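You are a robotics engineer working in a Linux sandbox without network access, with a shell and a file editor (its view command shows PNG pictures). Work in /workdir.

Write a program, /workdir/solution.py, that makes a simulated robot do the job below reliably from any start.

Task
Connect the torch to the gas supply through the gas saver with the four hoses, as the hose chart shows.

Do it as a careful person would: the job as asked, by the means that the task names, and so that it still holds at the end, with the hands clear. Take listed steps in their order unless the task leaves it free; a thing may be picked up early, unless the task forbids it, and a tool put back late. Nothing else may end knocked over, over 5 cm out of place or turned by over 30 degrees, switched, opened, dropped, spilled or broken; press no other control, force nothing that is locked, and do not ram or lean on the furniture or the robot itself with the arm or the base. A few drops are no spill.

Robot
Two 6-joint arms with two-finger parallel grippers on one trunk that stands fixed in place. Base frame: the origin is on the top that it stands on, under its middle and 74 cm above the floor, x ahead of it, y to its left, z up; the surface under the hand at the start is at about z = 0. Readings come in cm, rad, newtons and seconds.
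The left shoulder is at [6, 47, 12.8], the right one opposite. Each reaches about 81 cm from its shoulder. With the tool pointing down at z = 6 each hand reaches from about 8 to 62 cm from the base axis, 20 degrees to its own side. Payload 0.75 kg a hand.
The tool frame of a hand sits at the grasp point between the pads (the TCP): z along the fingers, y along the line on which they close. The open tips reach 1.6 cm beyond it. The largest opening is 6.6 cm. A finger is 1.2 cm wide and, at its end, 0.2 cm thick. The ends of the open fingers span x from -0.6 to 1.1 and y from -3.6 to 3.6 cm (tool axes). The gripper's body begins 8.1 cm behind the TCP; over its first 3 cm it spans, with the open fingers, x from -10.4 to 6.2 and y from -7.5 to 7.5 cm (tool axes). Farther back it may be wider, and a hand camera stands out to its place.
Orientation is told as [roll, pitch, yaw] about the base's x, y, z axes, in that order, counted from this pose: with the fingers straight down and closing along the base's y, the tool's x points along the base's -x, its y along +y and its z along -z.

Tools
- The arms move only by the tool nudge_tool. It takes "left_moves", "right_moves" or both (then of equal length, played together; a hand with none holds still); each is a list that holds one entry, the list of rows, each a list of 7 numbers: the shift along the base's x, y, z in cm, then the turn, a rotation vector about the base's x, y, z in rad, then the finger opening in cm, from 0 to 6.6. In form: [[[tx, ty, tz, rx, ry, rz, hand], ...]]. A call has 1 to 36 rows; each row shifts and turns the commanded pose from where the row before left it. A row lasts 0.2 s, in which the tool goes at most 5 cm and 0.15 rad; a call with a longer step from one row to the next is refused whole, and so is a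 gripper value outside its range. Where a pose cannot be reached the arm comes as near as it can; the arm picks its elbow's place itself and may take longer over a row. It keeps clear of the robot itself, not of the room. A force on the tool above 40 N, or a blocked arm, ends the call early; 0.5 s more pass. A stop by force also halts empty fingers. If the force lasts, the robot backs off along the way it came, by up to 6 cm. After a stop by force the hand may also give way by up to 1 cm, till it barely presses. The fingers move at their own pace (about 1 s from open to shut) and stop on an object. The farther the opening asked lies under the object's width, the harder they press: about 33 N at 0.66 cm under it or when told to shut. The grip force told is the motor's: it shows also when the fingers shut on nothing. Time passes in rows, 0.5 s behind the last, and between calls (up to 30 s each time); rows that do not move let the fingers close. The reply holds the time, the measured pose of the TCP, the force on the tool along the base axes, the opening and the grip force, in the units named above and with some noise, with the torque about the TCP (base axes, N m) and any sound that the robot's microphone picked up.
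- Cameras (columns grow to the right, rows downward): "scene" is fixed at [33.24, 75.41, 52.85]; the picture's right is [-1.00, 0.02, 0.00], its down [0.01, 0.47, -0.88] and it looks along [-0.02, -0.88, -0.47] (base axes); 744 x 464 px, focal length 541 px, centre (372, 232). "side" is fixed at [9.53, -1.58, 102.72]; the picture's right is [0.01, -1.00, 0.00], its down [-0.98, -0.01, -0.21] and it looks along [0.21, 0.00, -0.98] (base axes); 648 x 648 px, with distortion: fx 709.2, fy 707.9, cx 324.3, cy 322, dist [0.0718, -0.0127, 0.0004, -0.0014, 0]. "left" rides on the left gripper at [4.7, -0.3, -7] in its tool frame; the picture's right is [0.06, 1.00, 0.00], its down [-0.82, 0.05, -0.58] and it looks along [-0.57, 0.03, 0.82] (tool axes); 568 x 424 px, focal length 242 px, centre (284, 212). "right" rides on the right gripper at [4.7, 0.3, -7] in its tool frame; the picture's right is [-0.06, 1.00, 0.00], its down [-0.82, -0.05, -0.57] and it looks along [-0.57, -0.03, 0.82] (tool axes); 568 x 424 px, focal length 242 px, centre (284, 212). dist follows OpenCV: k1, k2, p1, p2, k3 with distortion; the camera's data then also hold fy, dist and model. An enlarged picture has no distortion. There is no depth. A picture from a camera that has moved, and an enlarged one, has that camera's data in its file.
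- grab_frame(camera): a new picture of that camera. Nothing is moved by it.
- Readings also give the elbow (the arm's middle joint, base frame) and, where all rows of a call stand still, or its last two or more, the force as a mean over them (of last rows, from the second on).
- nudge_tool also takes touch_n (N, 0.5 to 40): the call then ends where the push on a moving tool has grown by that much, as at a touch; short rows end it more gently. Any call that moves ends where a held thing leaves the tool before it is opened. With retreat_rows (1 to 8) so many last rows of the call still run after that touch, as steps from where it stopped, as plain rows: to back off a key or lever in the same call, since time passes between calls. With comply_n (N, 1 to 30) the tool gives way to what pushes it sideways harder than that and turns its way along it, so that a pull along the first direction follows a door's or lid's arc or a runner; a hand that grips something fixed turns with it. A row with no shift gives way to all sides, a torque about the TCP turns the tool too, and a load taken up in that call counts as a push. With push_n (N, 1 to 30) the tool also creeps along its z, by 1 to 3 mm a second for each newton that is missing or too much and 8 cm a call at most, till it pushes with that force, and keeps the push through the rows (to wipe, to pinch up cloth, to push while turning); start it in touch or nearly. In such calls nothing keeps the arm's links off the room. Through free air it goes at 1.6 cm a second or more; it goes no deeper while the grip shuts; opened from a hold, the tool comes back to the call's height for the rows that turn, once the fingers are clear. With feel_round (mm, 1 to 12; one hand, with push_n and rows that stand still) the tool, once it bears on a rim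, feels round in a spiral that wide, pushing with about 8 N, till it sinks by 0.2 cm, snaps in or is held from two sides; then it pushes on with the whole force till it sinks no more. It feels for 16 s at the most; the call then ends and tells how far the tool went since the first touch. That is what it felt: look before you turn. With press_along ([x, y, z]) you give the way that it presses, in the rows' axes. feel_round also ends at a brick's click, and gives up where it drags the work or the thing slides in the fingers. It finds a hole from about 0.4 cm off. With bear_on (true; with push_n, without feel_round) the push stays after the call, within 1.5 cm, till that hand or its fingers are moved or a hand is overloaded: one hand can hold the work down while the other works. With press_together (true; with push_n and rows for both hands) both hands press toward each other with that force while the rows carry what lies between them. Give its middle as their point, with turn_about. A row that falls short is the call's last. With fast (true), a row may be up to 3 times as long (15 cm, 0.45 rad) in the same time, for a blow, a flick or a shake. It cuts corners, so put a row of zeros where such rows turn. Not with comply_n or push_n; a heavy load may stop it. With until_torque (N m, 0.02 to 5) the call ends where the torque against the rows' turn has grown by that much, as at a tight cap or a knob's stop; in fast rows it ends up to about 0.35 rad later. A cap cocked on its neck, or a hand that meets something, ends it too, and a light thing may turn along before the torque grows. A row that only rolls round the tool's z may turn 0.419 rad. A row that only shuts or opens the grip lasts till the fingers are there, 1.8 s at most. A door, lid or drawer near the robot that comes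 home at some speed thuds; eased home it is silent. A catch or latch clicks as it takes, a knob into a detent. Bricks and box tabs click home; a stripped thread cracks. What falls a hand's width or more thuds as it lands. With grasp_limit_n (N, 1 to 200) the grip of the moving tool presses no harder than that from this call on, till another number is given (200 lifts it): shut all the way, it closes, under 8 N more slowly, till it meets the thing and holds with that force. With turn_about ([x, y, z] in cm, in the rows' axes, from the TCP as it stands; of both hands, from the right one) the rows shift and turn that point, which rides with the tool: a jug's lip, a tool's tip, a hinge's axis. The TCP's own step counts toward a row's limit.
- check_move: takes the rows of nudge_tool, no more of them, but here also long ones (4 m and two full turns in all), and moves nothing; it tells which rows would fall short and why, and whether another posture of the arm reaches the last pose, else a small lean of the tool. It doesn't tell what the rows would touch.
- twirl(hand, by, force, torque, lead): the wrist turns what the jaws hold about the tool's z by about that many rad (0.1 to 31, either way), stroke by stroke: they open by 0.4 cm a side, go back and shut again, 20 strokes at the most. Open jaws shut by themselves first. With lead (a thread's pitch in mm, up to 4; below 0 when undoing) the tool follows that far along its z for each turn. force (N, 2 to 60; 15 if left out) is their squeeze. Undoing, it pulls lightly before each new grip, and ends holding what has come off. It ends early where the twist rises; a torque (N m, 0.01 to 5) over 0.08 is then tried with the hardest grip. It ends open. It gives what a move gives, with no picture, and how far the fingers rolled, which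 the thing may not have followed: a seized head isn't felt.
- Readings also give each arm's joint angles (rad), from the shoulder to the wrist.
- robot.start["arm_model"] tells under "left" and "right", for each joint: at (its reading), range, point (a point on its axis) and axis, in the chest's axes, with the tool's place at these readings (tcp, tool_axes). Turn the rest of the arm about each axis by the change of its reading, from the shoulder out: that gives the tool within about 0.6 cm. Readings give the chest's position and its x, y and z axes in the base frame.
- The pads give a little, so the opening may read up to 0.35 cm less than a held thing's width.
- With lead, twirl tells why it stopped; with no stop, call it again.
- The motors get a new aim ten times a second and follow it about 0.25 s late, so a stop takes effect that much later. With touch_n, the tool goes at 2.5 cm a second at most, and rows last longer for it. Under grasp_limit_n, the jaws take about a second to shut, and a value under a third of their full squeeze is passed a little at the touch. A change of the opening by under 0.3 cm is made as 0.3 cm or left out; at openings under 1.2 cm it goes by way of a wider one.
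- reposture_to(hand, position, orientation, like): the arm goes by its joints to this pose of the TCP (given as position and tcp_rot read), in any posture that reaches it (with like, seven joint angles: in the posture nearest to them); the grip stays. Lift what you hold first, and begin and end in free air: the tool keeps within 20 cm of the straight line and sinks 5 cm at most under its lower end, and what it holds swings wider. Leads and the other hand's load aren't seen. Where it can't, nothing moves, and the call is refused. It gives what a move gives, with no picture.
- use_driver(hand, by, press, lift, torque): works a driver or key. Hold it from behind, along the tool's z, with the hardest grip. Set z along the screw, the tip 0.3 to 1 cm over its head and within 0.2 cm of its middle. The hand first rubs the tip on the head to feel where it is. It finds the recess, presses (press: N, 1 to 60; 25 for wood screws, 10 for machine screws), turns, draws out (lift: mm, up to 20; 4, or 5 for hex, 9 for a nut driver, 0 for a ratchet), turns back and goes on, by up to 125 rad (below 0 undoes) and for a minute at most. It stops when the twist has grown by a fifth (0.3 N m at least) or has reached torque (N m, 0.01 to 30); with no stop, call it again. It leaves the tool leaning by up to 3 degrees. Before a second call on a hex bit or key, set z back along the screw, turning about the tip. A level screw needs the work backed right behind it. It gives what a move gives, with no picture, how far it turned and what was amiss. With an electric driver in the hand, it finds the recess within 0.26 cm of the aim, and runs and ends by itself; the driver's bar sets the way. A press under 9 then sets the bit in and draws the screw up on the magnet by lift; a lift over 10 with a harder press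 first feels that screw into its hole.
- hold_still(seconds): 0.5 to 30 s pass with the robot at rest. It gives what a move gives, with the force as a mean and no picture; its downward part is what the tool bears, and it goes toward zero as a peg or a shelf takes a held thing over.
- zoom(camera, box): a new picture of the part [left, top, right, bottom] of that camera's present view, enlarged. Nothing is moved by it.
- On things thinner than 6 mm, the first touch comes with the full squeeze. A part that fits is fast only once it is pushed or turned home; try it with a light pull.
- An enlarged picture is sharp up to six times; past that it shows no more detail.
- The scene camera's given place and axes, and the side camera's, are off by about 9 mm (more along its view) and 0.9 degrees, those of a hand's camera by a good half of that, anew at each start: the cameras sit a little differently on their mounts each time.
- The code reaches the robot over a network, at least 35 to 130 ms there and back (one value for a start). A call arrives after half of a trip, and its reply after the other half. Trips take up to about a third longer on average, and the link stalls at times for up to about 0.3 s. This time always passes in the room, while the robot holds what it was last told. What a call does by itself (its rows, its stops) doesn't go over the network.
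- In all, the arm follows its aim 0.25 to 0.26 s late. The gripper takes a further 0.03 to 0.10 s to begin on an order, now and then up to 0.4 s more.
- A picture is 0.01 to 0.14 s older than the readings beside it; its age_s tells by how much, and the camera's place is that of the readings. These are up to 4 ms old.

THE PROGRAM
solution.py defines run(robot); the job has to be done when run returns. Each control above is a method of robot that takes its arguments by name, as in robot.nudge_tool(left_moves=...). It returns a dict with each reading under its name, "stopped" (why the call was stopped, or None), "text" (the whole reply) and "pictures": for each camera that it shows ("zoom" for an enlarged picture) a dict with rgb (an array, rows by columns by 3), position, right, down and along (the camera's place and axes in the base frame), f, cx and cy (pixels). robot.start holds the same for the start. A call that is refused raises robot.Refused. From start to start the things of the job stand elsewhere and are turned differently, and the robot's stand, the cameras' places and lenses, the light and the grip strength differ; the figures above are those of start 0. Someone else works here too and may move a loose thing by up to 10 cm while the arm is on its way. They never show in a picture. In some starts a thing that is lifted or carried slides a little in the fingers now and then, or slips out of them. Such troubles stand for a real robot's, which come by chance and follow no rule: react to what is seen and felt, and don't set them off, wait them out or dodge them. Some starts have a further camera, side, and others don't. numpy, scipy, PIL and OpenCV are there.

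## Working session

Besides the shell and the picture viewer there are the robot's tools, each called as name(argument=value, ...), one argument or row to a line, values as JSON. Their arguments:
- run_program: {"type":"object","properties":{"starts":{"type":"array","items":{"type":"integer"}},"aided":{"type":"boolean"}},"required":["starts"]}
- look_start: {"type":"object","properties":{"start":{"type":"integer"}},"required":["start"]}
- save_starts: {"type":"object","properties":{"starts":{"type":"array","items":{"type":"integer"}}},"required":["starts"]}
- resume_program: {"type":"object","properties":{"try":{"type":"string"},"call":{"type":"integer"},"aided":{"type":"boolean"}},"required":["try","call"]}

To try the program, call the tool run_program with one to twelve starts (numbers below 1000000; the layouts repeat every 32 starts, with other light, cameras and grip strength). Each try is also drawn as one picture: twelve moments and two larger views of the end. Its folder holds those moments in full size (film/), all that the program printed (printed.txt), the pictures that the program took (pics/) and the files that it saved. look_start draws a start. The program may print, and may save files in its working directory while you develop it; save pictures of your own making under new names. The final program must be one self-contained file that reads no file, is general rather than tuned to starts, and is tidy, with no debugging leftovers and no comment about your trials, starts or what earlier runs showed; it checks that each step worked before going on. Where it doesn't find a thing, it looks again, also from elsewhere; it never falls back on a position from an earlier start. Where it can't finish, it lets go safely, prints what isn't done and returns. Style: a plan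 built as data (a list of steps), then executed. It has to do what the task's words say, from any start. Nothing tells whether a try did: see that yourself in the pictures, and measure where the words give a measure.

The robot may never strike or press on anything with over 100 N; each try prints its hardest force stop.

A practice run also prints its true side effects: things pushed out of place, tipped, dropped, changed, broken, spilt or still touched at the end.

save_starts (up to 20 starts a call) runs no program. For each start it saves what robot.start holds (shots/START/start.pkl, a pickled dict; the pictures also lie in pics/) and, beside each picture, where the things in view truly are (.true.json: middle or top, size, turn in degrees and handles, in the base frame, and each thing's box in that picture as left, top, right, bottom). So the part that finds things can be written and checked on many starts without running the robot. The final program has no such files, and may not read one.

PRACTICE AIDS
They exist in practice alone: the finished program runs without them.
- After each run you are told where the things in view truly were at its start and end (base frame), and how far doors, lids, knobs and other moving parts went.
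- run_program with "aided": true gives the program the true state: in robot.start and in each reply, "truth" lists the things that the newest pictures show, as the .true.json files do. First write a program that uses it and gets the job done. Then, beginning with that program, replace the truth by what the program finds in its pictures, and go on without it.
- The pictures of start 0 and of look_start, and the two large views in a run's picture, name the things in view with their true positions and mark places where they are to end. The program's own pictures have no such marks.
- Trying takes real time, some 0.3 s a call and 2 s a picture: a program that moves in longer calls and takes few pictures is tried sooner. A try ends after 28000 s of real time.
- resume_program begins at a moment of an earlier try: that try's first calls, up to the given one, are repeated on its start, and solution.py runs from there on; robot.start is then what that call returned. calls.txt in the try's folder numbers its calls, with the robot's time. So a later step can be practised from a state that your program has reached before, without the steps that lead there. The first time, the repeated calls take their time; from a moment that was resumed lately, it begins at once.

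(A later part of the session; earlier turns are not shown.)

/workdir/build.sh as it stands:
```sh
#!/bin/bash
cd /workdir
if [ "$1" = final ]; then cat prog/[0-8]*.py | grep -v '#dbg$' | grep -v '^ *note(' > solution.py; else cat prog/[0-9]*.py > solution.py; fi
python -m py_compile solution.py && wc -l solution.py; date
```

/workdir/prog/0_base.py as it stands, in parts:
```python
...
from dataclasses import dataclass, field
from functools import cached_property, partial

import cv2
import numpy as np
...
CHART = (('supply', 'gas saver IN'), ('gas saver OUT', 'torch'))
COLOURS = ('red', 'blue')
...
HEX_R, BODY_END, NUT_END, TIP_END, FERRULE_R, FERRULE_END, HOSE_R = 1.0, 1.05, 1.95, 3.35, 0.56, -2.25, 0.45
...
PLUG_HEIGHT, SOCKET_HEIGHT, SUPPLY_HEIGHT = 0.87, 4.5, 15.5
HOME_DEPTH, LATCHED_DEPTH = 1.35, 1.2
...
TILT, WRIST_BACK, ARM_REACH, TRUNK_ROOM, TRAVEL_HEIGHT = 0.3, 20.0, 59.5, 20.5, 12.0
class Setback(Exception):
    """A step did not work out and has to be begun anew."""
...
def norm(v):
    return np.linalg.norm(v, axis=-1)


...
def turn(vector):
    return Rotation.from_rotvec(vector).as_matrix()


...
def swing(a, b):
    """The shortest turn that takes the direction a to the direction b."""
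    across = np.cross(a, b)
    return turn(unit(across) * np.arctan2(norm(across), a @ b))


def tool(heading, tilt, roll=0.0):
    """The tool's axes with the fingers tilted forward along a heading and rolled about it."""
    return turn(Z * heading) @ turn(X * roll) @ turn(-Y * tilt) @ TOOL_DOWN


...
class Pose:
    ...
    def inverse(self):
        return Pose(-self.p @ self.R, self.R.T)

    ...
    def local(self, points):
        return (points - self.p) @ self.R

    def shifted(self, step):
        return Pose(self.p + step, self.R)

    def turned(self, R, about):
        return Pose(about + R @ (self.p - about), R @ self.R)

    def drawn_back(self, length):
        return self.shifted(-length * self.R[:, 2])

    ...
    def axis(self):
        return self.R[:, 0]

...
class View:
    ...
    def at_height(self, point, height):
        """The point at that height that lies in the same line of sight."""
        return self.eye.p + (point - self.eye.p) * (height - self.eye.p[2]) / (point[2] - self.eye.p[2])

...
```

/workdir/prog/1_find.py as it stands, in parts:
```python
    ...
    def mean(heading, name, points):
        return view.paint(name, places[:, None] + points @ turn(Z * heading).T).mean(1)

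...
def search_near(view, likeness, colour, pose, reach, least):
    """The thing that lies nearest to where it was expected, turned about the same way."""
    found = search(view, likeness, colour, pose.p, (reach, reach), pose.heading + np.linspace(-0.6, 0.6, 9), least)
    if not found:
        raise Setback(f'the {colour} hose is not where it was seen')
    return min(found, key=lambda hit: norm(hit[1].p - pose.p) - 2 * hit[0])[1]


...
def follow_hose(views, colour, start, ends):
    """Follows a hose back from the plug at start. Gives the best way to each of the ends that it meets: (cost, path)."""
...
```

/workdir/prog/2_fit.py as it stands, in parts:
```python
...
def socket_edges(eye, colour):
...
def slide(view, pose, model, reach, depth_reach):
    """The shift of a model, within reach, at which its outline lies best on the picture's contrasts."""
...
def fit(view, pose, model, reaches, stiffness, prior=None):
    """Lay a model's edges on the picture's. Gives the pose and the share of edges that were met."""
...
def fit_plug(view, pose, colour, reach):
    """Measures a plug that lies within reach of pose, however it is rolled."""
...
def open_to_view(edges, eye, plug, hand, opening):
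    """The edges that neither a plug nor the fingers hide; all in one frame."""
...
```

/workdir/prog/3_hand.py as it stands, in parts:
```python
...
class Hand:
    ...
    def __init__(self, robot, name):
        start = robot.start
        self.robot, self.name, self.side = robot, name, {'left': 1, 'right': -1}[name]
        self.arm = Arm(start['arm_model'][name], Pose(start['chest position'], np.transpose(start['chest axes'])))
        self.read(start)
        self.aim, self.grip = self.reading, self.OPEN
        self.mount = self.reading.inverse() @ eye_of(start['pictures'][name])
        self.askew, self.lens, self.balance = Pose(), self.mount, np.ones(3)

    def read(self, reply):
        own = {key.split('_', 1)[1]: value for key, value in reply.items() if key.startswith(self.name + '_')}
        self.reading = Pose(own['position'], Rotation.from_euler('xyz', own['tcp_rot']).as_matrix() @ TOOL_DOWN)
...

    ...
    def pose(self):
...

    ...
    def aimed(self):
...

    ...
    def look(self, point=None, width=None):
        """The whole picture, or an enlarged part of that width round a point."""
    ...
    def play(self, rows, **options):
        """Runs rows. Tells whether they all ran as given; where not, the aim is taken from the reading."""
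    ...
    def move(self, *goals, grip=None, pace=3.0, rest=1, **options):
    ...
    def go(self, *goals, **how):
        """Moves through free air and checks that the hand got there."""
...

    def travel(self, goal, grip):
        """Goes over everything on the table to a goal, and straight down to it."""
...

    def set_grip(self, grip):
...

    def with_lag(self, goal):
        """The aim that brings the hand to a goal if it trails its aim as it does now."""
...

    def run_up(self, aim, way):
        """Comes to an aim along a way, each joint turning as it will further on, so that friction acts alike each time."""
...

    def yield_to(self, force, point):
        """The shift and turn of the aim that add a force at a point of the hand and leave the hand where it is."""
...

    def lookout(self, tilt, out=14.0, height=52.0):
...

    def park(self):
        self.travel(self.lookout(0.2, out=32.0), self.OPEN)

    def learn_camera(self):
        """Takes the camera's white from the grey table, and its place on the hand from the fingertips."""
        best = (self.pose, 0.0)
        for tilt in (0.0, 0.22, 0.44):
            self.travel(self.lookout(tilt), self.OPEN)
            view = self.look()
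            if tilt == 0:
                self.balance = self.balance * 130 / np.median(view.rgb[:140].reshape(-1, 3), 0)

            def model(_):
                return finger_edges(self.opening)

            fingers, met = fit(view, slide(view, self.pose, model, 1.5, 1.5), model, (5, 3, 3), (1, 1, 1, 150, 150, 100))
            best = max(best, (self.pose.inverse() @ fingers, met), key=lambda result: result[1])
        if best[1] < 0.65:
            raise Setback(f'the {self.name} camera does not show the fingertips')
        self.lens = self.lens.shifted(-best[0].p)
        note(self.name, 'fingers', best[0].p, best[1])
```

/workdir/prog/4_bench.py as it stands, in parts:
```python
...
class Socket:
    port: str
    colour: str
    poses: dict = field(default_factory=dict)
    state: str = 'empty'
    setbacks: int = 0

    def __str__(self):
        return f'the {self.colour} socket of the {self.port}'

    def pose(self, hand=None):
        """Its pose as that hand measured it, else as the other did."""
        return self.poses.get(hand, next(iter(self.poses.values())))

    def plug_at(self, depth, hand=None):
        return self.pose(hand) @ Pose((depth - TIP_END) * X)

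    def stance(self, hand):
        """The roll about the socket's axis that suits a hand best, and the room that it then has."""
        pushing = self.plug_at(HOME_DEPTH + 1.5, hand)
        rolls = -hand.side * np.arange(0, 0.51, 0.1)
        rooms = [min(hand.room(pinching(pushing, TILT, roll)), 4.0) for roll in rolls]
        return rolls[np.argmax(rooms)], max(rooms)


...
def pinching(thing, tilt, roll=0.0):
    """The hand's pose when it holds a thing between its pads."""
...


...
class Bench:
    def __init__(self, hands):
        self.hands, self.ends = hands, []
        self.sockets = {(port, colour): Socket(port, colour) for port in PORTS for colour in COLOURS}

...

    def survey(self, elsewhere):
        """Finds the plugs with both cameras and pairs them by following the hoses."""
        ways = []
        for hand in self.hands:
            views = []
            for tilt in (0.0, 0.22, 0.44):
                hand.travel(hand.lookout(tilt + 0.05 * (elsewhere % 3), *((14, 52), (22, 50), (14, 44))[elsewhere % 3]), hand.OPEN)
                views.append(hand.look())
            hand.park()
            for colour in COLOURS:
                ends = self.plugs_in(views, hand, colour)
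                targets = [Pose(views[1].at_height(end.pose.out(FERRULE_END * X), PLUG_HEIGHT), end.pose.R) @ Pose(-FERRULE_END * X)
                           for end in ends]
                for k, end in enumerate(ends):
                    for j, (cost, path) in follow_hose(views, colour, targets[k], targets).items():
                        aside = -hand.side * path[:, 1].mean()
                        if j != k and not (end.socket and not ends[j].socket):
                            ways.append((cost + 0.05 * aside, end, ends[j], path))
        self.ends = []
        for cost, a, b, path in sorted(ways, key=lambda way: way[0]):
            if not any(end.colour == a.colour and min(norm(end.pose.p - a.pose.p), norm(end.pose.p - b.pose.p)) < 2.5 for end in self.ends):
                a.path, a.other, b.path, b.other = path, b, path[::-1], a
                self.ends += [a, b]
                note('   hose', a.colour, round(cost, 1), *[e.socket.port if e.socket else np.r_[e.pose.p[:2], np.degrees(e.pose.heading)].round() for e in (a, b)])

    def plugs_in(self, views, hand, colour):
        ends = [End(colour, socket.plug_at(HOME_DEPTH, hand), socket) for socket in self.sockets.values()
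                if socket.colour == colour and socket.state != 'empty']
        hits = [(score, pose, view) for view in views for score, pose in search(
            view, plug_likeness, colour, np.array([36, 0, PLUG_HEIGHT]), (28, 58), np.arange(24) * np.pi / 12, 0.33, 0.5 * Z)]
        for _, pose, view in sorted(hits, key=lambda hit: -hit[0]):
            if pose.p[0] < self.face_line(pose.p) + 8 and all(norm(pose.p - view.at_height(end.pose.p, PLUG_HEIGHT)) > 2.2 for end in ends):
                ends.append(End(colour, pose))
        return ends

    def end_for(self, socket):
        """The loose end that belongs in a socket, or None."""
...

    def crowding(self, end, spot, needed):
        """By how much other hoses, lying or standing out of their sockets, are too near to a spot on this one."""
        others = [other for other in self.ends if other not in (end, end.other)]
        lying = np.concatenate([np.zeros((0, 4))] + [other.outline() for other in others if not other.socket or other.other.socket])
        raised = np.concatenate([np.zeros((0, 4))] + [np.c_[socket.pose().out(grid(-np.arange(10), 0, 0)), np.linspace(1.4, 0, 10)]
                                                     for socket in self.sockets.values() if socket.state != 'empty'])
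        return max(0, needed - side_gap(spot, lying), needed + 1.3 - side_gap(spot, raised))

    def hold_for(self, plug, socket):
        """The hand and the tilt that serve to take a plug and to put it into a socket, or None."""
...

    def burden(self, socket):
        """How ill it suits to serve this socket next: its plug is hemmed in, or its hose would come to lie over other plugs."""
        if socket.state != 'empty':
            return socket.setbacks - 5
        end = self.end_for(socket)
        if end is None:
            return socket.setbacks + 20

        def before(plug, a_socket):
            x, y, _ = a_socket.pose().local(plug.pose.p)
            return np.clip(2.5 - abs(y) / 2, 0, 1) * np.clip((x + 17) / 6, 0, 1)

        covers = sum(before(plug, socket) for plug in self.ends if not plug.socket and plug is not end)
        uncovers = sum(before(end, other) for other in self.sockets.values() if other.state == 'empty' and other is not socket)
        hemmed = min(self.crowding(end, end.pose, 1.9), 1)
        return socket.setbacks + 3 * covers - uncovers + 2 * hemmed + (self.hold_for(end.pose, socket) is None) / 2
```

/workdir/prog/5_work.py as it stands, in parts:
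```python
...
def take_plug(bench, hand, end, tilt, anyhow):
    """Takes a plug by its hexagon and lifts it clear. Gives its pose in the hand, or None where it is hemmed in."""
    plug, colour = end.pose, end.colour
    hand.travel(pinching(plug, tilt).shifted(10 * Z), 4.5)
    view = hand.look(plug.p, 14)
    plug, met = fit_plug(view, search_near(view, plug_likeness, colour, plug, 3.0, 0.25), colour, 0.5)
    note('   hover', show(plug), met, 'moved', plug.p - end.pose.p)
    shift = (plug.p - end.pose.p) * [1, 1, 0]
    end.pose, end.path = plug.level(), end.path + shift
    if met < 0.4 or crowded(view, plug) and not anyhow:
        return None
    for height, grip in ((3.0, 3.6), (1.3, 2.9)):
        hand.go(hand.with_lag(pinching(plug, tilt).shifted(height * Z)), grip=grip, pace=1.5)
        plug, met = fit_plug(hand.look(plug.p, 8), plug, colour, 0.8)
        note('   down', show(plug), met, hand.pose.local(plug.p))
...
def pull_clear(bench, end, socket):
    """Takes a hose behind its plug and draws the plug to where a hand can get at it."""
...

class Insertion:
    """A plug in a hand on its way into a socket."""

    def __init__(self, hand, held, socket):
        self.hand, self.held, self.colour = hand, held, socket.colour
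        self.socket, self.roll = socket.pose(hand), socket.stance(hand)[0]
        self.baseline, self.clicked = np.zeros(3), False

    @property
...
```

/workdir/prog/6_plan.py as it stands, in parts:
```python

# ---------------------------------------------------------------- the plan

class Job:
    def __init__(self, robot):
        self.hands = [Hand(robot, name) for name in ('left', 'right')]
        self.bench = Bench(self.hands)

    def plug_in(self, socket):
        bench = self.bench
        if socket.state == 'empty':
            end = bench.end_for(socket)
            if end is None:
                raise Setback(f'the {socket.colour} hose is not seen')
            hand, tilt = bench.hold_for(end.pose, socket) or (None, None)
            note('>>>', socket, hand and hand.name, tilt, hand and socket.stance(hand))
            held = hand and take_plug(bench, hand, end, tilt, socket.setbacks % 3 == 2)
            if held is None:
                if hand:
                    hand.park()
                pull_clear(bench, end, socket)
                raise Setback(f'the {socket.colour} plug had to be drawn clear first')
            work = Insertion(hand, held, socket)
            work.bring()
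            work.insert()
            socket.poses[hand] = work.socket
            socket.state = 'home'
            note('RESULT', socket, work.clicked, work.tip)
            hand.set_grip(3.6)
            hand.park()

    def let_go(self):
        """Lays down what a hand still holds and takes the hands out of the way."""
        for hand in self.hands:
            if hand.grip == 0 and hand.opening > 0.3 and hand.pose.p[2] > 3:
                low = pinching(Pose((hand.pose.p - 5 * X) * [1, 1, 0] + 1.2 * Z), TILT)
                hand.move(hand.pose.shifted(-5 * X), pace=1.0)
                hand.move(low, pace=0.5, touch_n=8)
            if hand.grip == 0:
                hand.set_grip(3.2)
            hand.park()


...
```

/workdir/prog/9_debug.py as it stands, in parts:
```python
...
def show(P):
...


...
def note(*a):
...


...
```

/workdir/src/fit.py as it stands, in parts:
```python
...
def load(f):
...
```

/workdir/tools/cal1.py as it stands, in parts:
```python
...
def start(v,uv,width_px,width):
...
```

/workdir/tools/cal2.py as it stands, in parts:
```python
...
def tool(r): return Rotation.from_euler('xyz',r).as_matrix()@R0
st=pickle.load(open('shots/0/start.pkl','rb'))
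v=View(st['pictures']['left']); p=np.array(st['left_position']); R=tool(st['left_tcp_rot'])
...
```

```bash
cd /workdir; cp -r prog prog_v1; python - <<'E'
import re,pickle
d=pickle.load(open('shots/0/start.pkl','rb'))
print(d['arm_model']['left']['range'], d['arm_model']['left']['at'])
p='prog/5_work.py'
s=open(p).read()
a=s.index('class Insertion:')
s=s[:a]+'''def fit_socket(view, hand, socket, plug, colour, reach, firm=2000):
    """Measures a socket that a plug and the fingers partly hide. Gives its pose, or None."""
    def model(pose, eye):
        frame = pose.inverse()
        return open_to_view(socket_edges(eye, colour), eye, frame @ plug, frame @ hand.pose, hand.opening)

    seed = slide(view, socket, partial(model, socket), reach, reach / 2) if reach else socket
    socket, met = fit(view, seed, partial(model, seed), (8, 5, 3, 3), (3, 3, 3, 2000, firm, firm))
    note('      socket', show(socket), met)
    return socket if met > 0.5 else None


class Insertion:
    """A plug in a hand on its way into a socket."""

    def __init__(self, hand, held, socket):
        self.hand, self.held, self.width, self.target = hand, held, hand.opening, socket
        self.colour, self.socket = socket.colour, socket.pose(hand)
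        self.baseline, self.clicked = hand.force, False

    @property
    def plug(self):
        return self.hand.pose @ self.held

    @property
    def tip(self):
        """The plug's tip in the socket's frame: depth, then the two ways across."""
        return self.socket.local(self.plug.out(TIP_END * X))

    @property
    def slant(self):
        return norm(np.cross(self.plug.axis, self.socket.axis))

    def lined_up(self, depth, R):
        """The hand's pose nearest to the axes R in which the plug is in line with the socket."""
        R = swing(R @ self.held.axis, self.socket.axis) @ R
        if not 0.08 < R[:, 2] @ self.socket.axis < 0.62:
            raise Setback(f'the {self.colour} plug has swung round in the fingers')
        return Pose(self.socket.out(depth * X) - R @ self.held.out(TIP_END * X), R)

    def see_plug(self, view):
        if self.hand.opening < self.width - 0.55:
            raise Setback(f'the {self.colour} plug slipped out of the fingers')
        plug, met = fit(view, self.plug, partial(plug_edges, colour=self.colour), (6, 4, 3), (1, 1, 1, 10, 10, 10))
        if met < 0.7:
            plug, met = max((plug, met), fit_plug(view, self.plug, self.colour, 1.0), key=lambda result: result[1])
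        self.met = met  #dbg
        if met < 0.4:
            raise Setback(f'the {self.colour} plug does not sit in the fingers as it should')
        self.held = self.hand.pose.inverse() @ plug

    def see(self, reach=0.0, firm=2000):
        """Measures the plug in the fingers and the socket in one picture. Tells whether the socket showed."""
        view = self.hand.look((self.plug.p + self.socket.p) / 2, 5 + 0.6 * norm(self.plug.p - self.socket.p))
        self.see_plug(view)
        socket = fit_socket(view, self.hand, self.socket, self.plug, self.colour, reach, firm)
        self.socket = socket or self.socket
        note('   see', 'tip', self.tip, 'ang', np.degrees(self.socket.R.T @ self.plug.axis)[1:].round(1), 'met', round(self.met, 2), 'held', self.held.p, 'tilt', self.hand.pose.R[0, 2], 'o', self.hand.opening, 'F', self.hand.force)
        return socket is not None

    def bring(self):
        """Carries the plug to a short way before the socket and measures the socket's axis from there."""
        hand = self.hand
        self.see_plug(hand.look(self.plug.p, 6))
        stance = tool(self.socket.heading, TILT, self.target.stance(hand)[0])
        goal = self.lined_up(-3.0, stance)
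        hand.go(goal.shifted(3 * Z), goal, pace=2.0)
        for reach, firm in ((1.2, 2000), (0.4, 20)):
            seen = self.see(reach, firm)
            hand.run_up(hand.with_lag(self.lined_up(-2.2, stance)), self.socket.axis)
        if not self.see(0.3, 20) and not seen:
            raise Setback(f'{self.target} is hidden')
        self.target.poses[hand] = self.socket

    def line_up(self):
        hand = self.hand
        for _ in range(4):
            for _ in range(4):
                hand.run_up(hand.with_lag(self.lined_up(-0.35, hand.pose.R)), self.socket.axis)
                note('      up', self.tip)
                if norm(self.tip[1:]) < 0.05:
                    break
            if self.see() and norm(self.tip[1:]) < 0.08 and self.slant < 0.015 and self.tip[0] > -0.6:
                break
        self.baseline = hand.force

    def enter(self):
        """Sets the tip before the bore and feels it in."""
        for width in (1.5, 2.0, 2.5, 2.5):
            self.bring()
            self.line_up()
            self.hand.play([np.zeros(6)] * 3, push_n=5, feel_round=width, press_along=self.socket.axis.tolist())
            self.clicked = self.hand.clicked
            self.see()
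            if self.tip[0] > 0.4 and norm(self.tip[1:]) < 0.3:
                return
            self.hand.go(self.hand.pose.shifted(-3 * self.socket.axis), pace=0.7)
        raise Setback(f'the {self.colour} plug did not find the bore')

    def press(self, push):
        """Sets the push along the socket's axis, with no force across it, and keeps the plug straight."""
        hand, tip = self.hand, self.plug.out(TIP_END * X)
        wanted = self.baseline * (push > 0) - push * self.socket.axis
        step = hand.yield_to(hand.force - wanted, tip)
        aim = hand.aimed.turned(swing(self.plug.axis, self.socket.axis), tip)
        hand.move(Pose(aim.p + step[:3], turn(step[3:]) @ aim.R), pace=0.3, rest=3)
        self.clicked |= hand.clicked
        note('      press', push, 'tip', self.tip, 'ang', np.degrees(self.socket.R.T @ self.plug.axis)[1:].round(1), 'F', hand.force, 'o', hand.opening, self.clicked)

    def push_home(self):
        """Pushes harder by steps till the plug clicks or the hand has gone all the way; then eases off and lets go."""
        self.target.state = 'entered'
        try:
            for push in (2, 6, 10, 14, 18, 22, 25, 28, 31):
                if self.clicked or self.tip[0] > HOME_DEPTH + 0.3:
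                    break
                self.press(push)
                if push in (2, 10, 18, 25) and not self.clicked:
                    self.see()
        finally:
            self.press(0)
            note('RESULT', self.target, self.clicked, self.tip)
            self.hand.set_grip(3.6)


def inspect(hand, socket):
    """Looks from close by whether a socket's plug is home, only entered or missing. Gives the plug's pose."""
    for back in (3.5, 5.5, 8.0):
        expected = socket.plug_at(HOME_DEPTH - 0.2, hand)
        hand.travel(pinching(expected, TILT, socket.stance(hand)[0]).drawn_back(back), 4.5)
        view = hand.look(expected.out(1.3 * X), 8)
        plug, met = fit_plug(view, expected, socket.colour, 1.2)
        note('   inspect', socket, met, expected.local(plug.p))
        if met < 0.45 or norm(expected.local(plug.out(TIP_END * X))[1:]) > 1.3:
            continue
        mouth = fit_socket(view, hand, socket.pose(hand), plug, socket.colour, 1.0)
        if mouth is None:
            continue
        eye, nut = mouth.local(view.eye.p), mouth.local(plug.out(NUT_END * X))
        on_axis = eye + (nut - eye) * (eye[1:] @ (eye - nut)[1:]) / norm((eye - nut)[1:]) ** 2
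        depth = on_axis[0] + TIP_END - NUT_END
        note('   DEPTH', depth, on_axis, nut)
        if depth > 0.2 and norm(on_axis[1:]) < 0.4:
            socket.state, socket.poses[hand] = 'home' if depth > LATCHED_DEPTH else 'entered', mouth
            return plug
    socket.state = 'empty'
    raise Setback(f'{socket} holds no plug')


def push_again(hand, socket, plug):
    """Takes a plug that sticks in the bore just behind its hexagon, where the fingers cannot slide, and pushes on."""
    for back in (1.8, 0.0, 0.0):
        grasp = pinching(plug @ Pose(-1.9 * X), TILT, socket.stance(hand)[0])
        hand.go(hand.with_lag(grasp.drawn_back(back)), grip=3.0, pace=1.0)
        plug, met = fit_plug(hand.look(plug.p, 8), plug, socket.colour, 0.6)
        note('   again', met, hand.pose.local(plug.p))
        if met < 0.4:
            raise Setback(f'the plug in {socket} is no longer seen')
    unloaded = hand.force
    hand.set_grip(0)
    work = Insertion(hand, hand.pose.inverse() @ plug, socket)
    work.baseline = unloaded
    work.push_home()
'''
s=s.replace('''    plug, met = fit_plug(view, search_near(view, plug_likeness, colour, plug, 3.0, 0.25), colour, 0.5)
''','''    plug, met = fit_plug(view, search_near(view, plug_likeness, colour, plug, 2.6, 0.25), colour, 0.5)
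''')
open(p,'w').write(s)

p='prog/4_bench.py'
s=open(p).read()
a=s.index('    def survey(self, elsewhere):'); b=s.index('    def plugs_in(')
s=s[:a]+'''    def survey(self):
        """Finds the plugs and the hoses; looks again from elsewhere while one is missing."""
        self.ends = []
        for lean, out, height in ((0.0, 14, 52), (0.05, 22, 50), (0.1, 14, 44)):
            ways = sorted((way for hand in self.hands for way in self.trace(hand, lean, out, height)), key=lambda way: way[0])
            ends = []
            for cost, a, b, path in ways:
                if not any(end.colour == a.colour and min(norm(end.pose.p - e.pose.p) for e in (a, b)) < 2.5 for end in ends):
                    a.path, a.other, b.path, b.other = path, b, path[::-1], a
                    ends += [a, b]
                    note('   hose', a.colour, round(cost, 1), *[e.socket.port if e.socket else np.r_[e.pose.p[:2], np.degrees(e.pose.heading)].round() for e in (a, b)])
            self.ends = max(ends, self.ends, key=len)
            if len(ends) == len(self.sockets):
                return
        if not self.ends:
            raise Setback('no hose is seen')

    def trace(self, hand, lean, out, height):
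        """The ways from plug to plug along the hoses that a hand's camera shows, as (cost, end, end, path)."""
        views = []
        for tilt in (0.0, 0.22, 0.44):
            hand.travel(hand.lookout(tilt + lean, out, height), hand.OPEN)
            views.append(hand.look())
        hand.park()
        for colour in COLOURS:
            ends = self.plugs_in(views, hand, colour)
            targets = [Pose(views[1].at_height(end.pose.out(FERRULE_END * X), PLUG_HEIGHT), end.pose.R) @ Pose(-FERRULE_END * X)
                       for end in ends]
            for end, target in zip(ends, targets):
                for j, (cost, path) in follow_hose(views, colour, target, targets).items():
                    if ends[j] is not end and (ends[j].socket or not end.socket):
                        yield cost - 0.05 * hand.side * path[:, 1].mean(), end, ends[j], path

'''+s[b:]
s=s.replace('''    state: str = 'empty'
    setbacks: int = 0
''','''    state: str = 'empty'
    attempts: int = 0
''').replace('socket.setbacks','socket.attempts')
s=s.replace('''    def stance(self, hand):''','''    def best_hand(self):
        return max(self.poses, key=lambda hand: self.stance(hand)[1] - 3 * abs(self.stance(hand)[0]))

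    def stance(self, hand):''')
s=s.replace("self.hands, self.ends = hands, []","self.hands, self.ends, self.checked = hands, [], set()")
s=s.replace('''    def crowding(self''','''    def joined(self, socket):
        return any(end.socket is socket and end.other.socket is self.partner(socket) for end in self.ends)

    def crowding(self''')
open(p,'w').write(s)
p='prog/5_work.py'
s=open(p).read().replace('socket.setbacks','socket.attempts'); open(p,'w').write(s)

p='prog/3_hand.py'
s=open(p).read()
s=s.replace('''        self.askew, self.lens, self.balance = Pose(), self.mount, np.ones(3)
''','''        self.askew, self.lens, self.balance, self.calibrated = Pose(), self.mount, np.ones(3), False
''')
s=s.replace('''        if best[1] < 0.65:
''','''        self.park()
        if best[1] < 0.65:
''').replace('''        self.lens = self.lens.shifted(-best[0].p)
''','''        self.lens, self.calibrated = self.lens.shifted(-best[0].p), True
''')
s=s.replace('''    def learn_camera(self):''','''    def let_go(self):
        """Lays down what the hand still holds and takes it out of the way."""
        if self.grip == 0 and self.opening > 0.3 and self.pose.p[2] > 3:
            back = self.pose.shifted(-5 * X)
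            self.move(back, pace=1.0)
            self.move(pinching(Pose(back.p * [1, 1, 0] + 1.2 * Z), TILT), pace=0.5, touch_n=8)
        if self.grip == 0:
            self.set_grip(3.2)
        self.park()

    def learn_camera(self):''')
open(p,'w').write(s)

open('prog/6_plan.py','w').write('''

# ---------------------------------------------------------------- the plan

@dataclass
class Step:
    """Steps of one stage may come in any order, the least burden first. A step is due whenever it is not done."""
    stage: int
    aim: str
    action: Callable
    done: Callable
    burden: Callable = lambda: 0
    tries: int = 3
    vital: bool = False


def fetch_and_insert(bench, socket):
    """Gives the hand that has pushed the plug in."""
    end, partner = bench.end_for(socket), bench.partner(socket)
    if end is None:
        if partner.state != 'empty':
            inspect(partner.best_hand(), partner)
        raise Setback(f'the {socket.colour} hose is not seen')
    hand, tilt = bench.hold_for(end.pose, socket) or (None, None)
    note('>>>', socket, hand and hand.name, tilt, hand and socket.stance(hand))
    held = hand and take_plug(bench, hand, end, tilt, anyhow=socket.attempts % 3 == 2)
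    if held is None:
        if hand:
            hand.park()
        pull_clear(bench, end, socket)
        raise Setback('its plug had to be drawn clear first')
    work = Insertion(hand, held, socket)
    work.enter()
    work.push_home()
    return hand


def plug_in(bench, socket):
    try:
        hand = fetch_and_insert(bench, socket) if socket.state == 'empty' else socket.best_hand()
        plug = inspect(hand, socket)
        if socket.state != 'home':
            push_again(hand, socket, plug)
            inspect(hand, socket)
        if socket.state != 'home':
            raise Setback('the plug has not latched')
        hand.park()
    finally:
        socket.attempts += 1
        bench.ends, bench.checked = [], set()


def check(bench, socket):
    hand = socket.best_hand()
    for other in bench.hands:
        if other is not hand:
            other.park()
    inspect(hand, socket)
    if socket.state != 'home':
        raise Setback('the plug has come loose')
    bench.checked.add(socket)


def make_plan(bench):
    plan = [Step(0, f'calibrate the {hand.name} camera', hand.learn_camera, lambda hand=hand: hand.calibrated, vital=True)
            for hand in bench.hands]
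    plan += [Step(1, f'find the sockets before the {hand.name} hand', partial(bench.find_sockets, hand),
                  lambda hand=hand: any(hand in socket.poses for socket in bench.sockets.values()), vital=True)
             for hand in bench.hands]
    plan += [Step(2, 'find the hoses', bench.survey, lambda: bool(bench.ends), vital=True)]
    plan += [Step(3, f'plug a hose into {socket}', partial(plug_in, bench, socket),
                  lambda socket=socket: socket.state == 'home', partial(bench.burden, socket), tries=9)
             for socket in bench.sockets.values()]
    plan += [Step(4, f'check the plug in {socket}', partial(check, bench, socket),
                  lambda socket=socket: socket in bench.checked or socket.state != 'home')
             for socket in bench.sockets.values()]
    return plan


def clear_hands(robot, hands):
    for hand in hands:
        try:
            hand.let_go()
        except (Setback, robot.Refused) as why:
            print(f'The {hand.name} hand is not at its rest: {why}.')


def run(robot):
    bench = Bench([Hand(robot, name) for name in ('left', 'right')])
    plan = make_plan(bench)
    while not any(step.vital and not step.tries for step in plan):
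        due = [step for step in plan if step.tries and not step.done()]
        if not due:
            break
        step = min((step for step in due if step.stage == due[0].stage), key=lambda step: step.burden())
        try:
            step.action()
        except (Setback, robot.Refused) as why:
            print(f'Could not yet {step.aim}: {why}.')
            note('SETBACK', step.aim, why)
            step.tries -= 1
            clear_hands(robot, bench.hands)
    clear_hands(robot, bench.hands)
    left = [step.aim for step in plan if not step.done()]
    left += [f'see a hose run from {socket} to {bench.partner(socket)}' for socket in bench.sockets.values()
             if socket.port in (link[0] for link in CHART) and not bench.joined(socket)]
    print('Not done: ' + '; '.join(left) + '.' if left else 'The four hoses are connected and all plugs are latched.')
''')
p='prog/0_base.py'
s=open(p).read().replace("from functools import cached_property, partial\n","from functools import cached_property, partial\nfrom typing import Callable\n"); open(p,'w').write(s)
p='prog/3_hand.py'
s=open(p).read()
s=s.replace('''    def park(self):
        self.travel(self.lookout(0.2, out=32.0), self.OPEN)
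''','''    def park(self):
        rest = self.lookout(0.2, out=32.0)
        if norm(self.pose.p - rest.p) > 3 or self.grip < self.OPEN:
            self.travel(rest, self.OPEN)
''')
open(p,'w').write(s)
E
./build.sh
```

```text
[[-3.05433, 3.05433], [-1.81514, 1.22173], [0.0, 0.0], [0.03491, 3.10669], [-3.05433, 3.05433], [-1.8326, 2.19911], [-3.05433, 3.05433]] [1.04702, 0.22061, 0.0, 1.05854, -0.00017, 1.8771, 1.04301]
1208 solution.py
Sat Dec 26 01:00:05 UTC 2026
```

run_program(
  starts=[2,3,5,9],
)

```text
start 2: the program ran to its end; ended at 101 s after 107 calls; force stops 0; side effects: none; picture: runs/018_start2/film.png
truly, at the start (base frame, cm): blue hose middle [22.6, 16.0, 0.5]; blue hose plug middle [36.0, 28.5, 0.9], turned -94.0 degrees; blue hose plug middle [34.2, 2.0, 0.9], turned -93.0 degrees; red hose middle [20.1, 15.6, 1.1]; red hose plug middle [26.9, 24.7, 0.9], turned -73.0 degrees; red hose plug middle [30.5, 14.2, 0.9], turned -57.0 degrees; blue hose middle [17.3, -22.3, 0.7]; blue hose plug middle [28.0, -7.5, 0.9], turned -78.0 degrees; blue hose plug middle [31.3, -32.8, 0.9], turned -80.0 degrees; red hose middle [20.2, -12.2, 0.5]; red hose plug middle [28.6, -4.2, 0.9], turned -84.0 degrees; red hose plug middle [30.3, -17.9, 0.9], turned -81.0 degrees; hose chart middle [55.2, -2.1, 14.8], turned -92.0 degrees
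truly, at the end (base frame, cm): blue hose middle [22.6, 16.0, 0.5]; blue hose plug middle [36.0, 28.5, 0.9], turned -94.0 degrees; blue hose plug middle [34.2, 2.0, 0.9], turned -93.0 degrees; red hose middle [20.1, 15.6, 1.1]; red hose plug middle [26.9, 24.7, 0.9], turned -73.0 degrees; red hose plug middle [30.5, 14.2, 0.9], turned -57.0 degrees; blue hose middle [17.3, -22.3, 0.7]; blue hose plug middle [28.0, -7.5, 0.9], turned -78.0 degrees; blue hose plug middle [31.3, -32.8, 0.9], turned -80.0 degrees; red hose middle [20.2, -12.2, 0.5]; red hose plug middle [28.6, -4.2, 0.9], turned -84.0 degrees; red hose plug middle [30.3, -17.9, 0.9], turned -81.0 degrees; scrap tray middle [23.0, 49.0, 1.5], turned -90.0 degrees
Could not yet find the sockets before the left hand: the left hand did not get to its place.
Could not yet find the sockets before the left hand: the left hand did not get to its place.
Could not yet find the sockets before the left hand: the left hand did not get to its place.
Not done: find the sockets before the left hand; find the sockets before the right hand; find the hoses; plug a hose into the red socket of the supply; plug a hose into the blue socket of the supply; plug a hose into the red socket of the gas saver IN; plug a hose into the blue socket of the gas saver IN; plug a hose into the red socket of the gas saver OUT; plug a hose into the blue socket of the gas saver OUT; plug a hose into the red socket of the torch; plug a hose into the blue socket of the torch; see a hose run from the red socket of the supply to the red socket of the gas saver IN; see a hose run from the blue socket of the supply to the blue socket of the gas saver IN; see a hose run from the red socket of the gas saver OUT to the red socket of the torch; see a hose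 run from the blue socket of the gas saver OUT to the blue socket of the torch.

start 3: the program ran to its end; ended at 1554 s after 1075 calls; force stops 0; side effects: none; picture: runs/018_start3/film.png
truly, at the start (base frame, cm): blue hose middle [20.3, 10.5, 0.7]; blue hose plug middle [30.4, 26.2, 0.9], turned -76.0 degrees; blue hose plug middle [34.8, -0.2, 0.9], turned -78.0 degrees; red hose middle [30.3, 19.4, 0.5]; red hose plug middle [39.9, 27.5, 0.9], turned -94.0 degrees; red hose plug middle [39.0, 13.1, 0.9], turned -94.0 degrees; blue hose middle [27.3, -4.4, 0.5]; blue hose plug middle [42.4, 5.2, 0.9], turned -103.0 degrees; blue hose plug middle [36.6, -19.7, 0.9], turned -103.0 degrees; red hose middle [38.6, -25.6, 0.5]; red hose plug middle [49.9, -20.3, 0.9], turned -108.0 degrees; red hose plug middle [45.5, -34.1, 0.9], turned -108.0 degrees; hose chart middle [65.8, -0.3, 14.8], turned -93.0 degrees
truly, at the end (base frame, cm): blue hose middle [35.0, 16.2, 2.3]; blue hose plug middle [47.3, 29.5, 4.5], turned -90.0 degrees; blue hose plug middle [47.3, 3.0, 4.5], turned -88.0 degrees; red hose middle [38.2, 15.0, 3.7]; red hose plug middle [47.3, 23.5, 4.5], turned -90.0 degrees; red hose plug middle [47.2, 9.1, 4.5], turned -91.0 degrees; blue hose middle [31.8, -18.3, 1.5]; blue hose plug middle [47.2, -7.0, 4.5], turned -90.0 degrees; blue hose plug middle [40.9, -32.4, 0.9], turned -94.0 degrees; red hose middle [40.7, -24.1, 4.9]; red hose plug middle [47.2, -13.0, 4.5], turned -89.0 degrees; red hose plug middle [47.2, -27.5, 4.5], turned -91.0 degrees; scrap tray middle [33.0, 49.0, 1.5], turned -90.0 degrees
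Could not yet plug a hose into the blue socket of the gas saver OUT: the blue plug has swung round in the fingers.
Could not yet plug a hose into the blue socket of the torch: its plug had to be drawn clear first.
Could not yet plug a hose into the red socket of the gas saver OUT: its plug had to be drawn clear first.
Could not yet plug a hose into the blue socket of the torch: the right hand did not get to its place.
Could not yet plug a hose into the blue socket of the torch: the blue hose is not seen.
Could not yet plug a hose into the blue socket of the torch: the blue hose is not seen.
Could not yet plug a hose into the blue socket of the torch: the blue hose is not seen.
Could not yet plug a hose into the blue socket of the torch: the blue hose is not seen.
Could not yet plug a hose into the blue socket of the torch: the blue hose is not seen.
Could not yet plug a hose into the blue socket of the torch: the blue hose is not seen.
Could not yet plug a hose into the blue socket of the torch: the blue hose is not seen.
Not done: plug a hose into the blue socket of the torch; see a hose run from the blue socket of the gas saver OUT to the blue socket of the torch.

start 5: the program ran to its end; ended at 79 s after 75 calls; force stops 0; side effects: none; picture: runs/018_start5/film.png
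truly, at the start (base frame, cm): blue hose middle [22.0, 11.8, 0.5]; blue hose plug middle [32.9, 26.4, 0.9], turned -83.0 degrees; blue hose plug middle [36.0, 0.1, 0.9], turned -83.0 degrees; red hose middle [32.0, 11.5, 0.5]; red hose plug middle [38.6, 21.2, 0.9], turned -72.0 degrees; red hose plug middle [43.1, 7.4, 0.9], turned -72.0 degrees; blue hose middle [27.6, -16.1, 0.7]; blue hose plug middle [41.2, -6.8, 0.9], turned -107.0 degrees; blue hose plug middle [38.9, -29.8, 0.9], turned -97.0 degrees; red hose middle [34.1, -29.1, 0.5]; red hose plug middle [39.8, -18.7, 0.9], turned -65.0 degrees; red hose plug middle [45.4, -31.9, 0.9], turned -66.0 degrees; hose chart middle [65.6, -0.5, 14.8], turned -92.0 degrees
truly, at the end (base frame, cm): blue hose middle [22.0, 11.8, 0.5]; blue hose plug middle [32.9, 26.4, 0.9], turned -83.0 degrees; blue hose plug middle [36.0, 0.1, 0.9], turned -83.0 degrees; red hose middle [32.0, 11.5, 0.5]; red hose plug middle [38.6, 21.2, 0.9], turned -72.0 degrees; red hose plug middle [43.1, 7.4, 0.9], turned -72.0 degrees; blue hose middle [27.6, -16.1, 0.7]; blue hose plug middle [41.2, -6.8, 0.9], turned -107.0 degrees; blue hose plug middle [38.9, -29.8, 0.9], turned -97.0 degrees; red hose middle [34.1, -29.1, 0.5]; red hose plug middle [39.8, -18.7, 0.9], turned -65.0 degrees; red hose plug middle [45.4, -31.9, 0.9], turned -66.0 degrees; scrap tray middle [33.0, 49.0, 1.5], turned -90.0 degrees; new diaphragm middle [24.0, 60.0, 0.9], turned -90.0 degrees
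Could not yet find the sockets before the right hand: a blue socket could not be measured.
Could not yet find the sockets before the right hand: a blue socket could not be measured.
Could not yet find the sockets before the right hand: a blue socket could not be measured.
Not done: find the sockets before the right hand; find the hoses; plug a hose into the red socket of the supply; plug a hose into the blue socket of the supply; plug a hose into the red socket of the gas saver IN; plug a hose into the blue socket of the gas saver IN; plug a hose into the red socket of the gas saver OUT; plug a hose into the blue socket of the gas saver OUT; plug a hose into the red socket of the torch; plug a hose into the blue socket of the torch; see a hose run from the red socket of the supply to the red socket of the gas saver IN; see a hose run from the blue socket of the supply to the blue socket of the gas saver IN; see a hose run from the red socket of the gas saver OUT to the red socket of the torch; see a hose run from the blue socket of the gas saver OUT to the blue socket of the torch.

start 9: the program ran to its end; ended at 760 s after 536 calls; force stops 0; side effects: none; picture: runs/018_start9/film.png
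truly, at the start (base frame, cm): blue hose middle [23.6, -1.1, 0.5]; blue hose plug middle [28.3, 16.6, 0.9], turned -62.0 degrees; blue hose plug middle [41.0, -6.7, 0.9], turned -61.0 degrees; red hose middle [33.2, 6.7, 0.5]; red hose plug middle [42.2, 14.2, 0.9], turned -88.0 degrees; red hose plug middle [42.7, -0.3, 0.9], turned -88.0 degrees; blue hose middle [30.6, -29.9, 0.5]; blue hose plug middle [43.5, -17.6, 0.9], turned -91.0 degrees; blue hose plug middle [42.7, -43.1, 0.9], turned -92.0 degrees; red hose middle [25.3, -21.6, 0.9]; red hose plug middle [33.9, -14.0, 0.9], turned -88.0 degrees; red hose plug middle [35.3, -28.0, 0.9], turned -86.0 degrees; hose chart middle [66.5, -14.4, 14.8], turned -86.0 degrees; scrap tray middle [33.0, 39.0, 1.5], turned -90.0 degrees
truly, at the end (base frame, cm): blue hose middle [35.0, 6.3, 2.3]; blue hose plug middle [47.3, 19.5, 4.5], turned -90.0 degrees; blue hose plug middle [47.3, -7.0, 4.5], turned -89.0 degrees; red hose middle [38.0, 6.3, 3.9]; red hose plug middle [47.3, 13.6, 4.5], turned -91.0 degrees; red hose plug middle [47.2, -1.0, 4.5], turned -89.0 degrees; blue hose middle [35.0, -29.8, 2.3]; blue hose plug middle [47.3, -17.0, 4.5], turned -89.0 degrees; blue hose plug middle [47.3, -42.5, 4.5], turned -90.0 degrees; red hose middle [38.1, -30.2, 3.8]; red hose plug middle [47.3, -23.0, 4.5], turned -90.0 degrees; red hose plug middle [47.3, -37.5, 4.5], turned -90.0 degrees; scrap tray middle [33.0, 39.0, 1.5], turned -90.0 degrees; brown diaphragm middle [41.0, 50.0, 0.9], turned -90.0 degrees
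The four hoses are connected and all plugs are latched.
```

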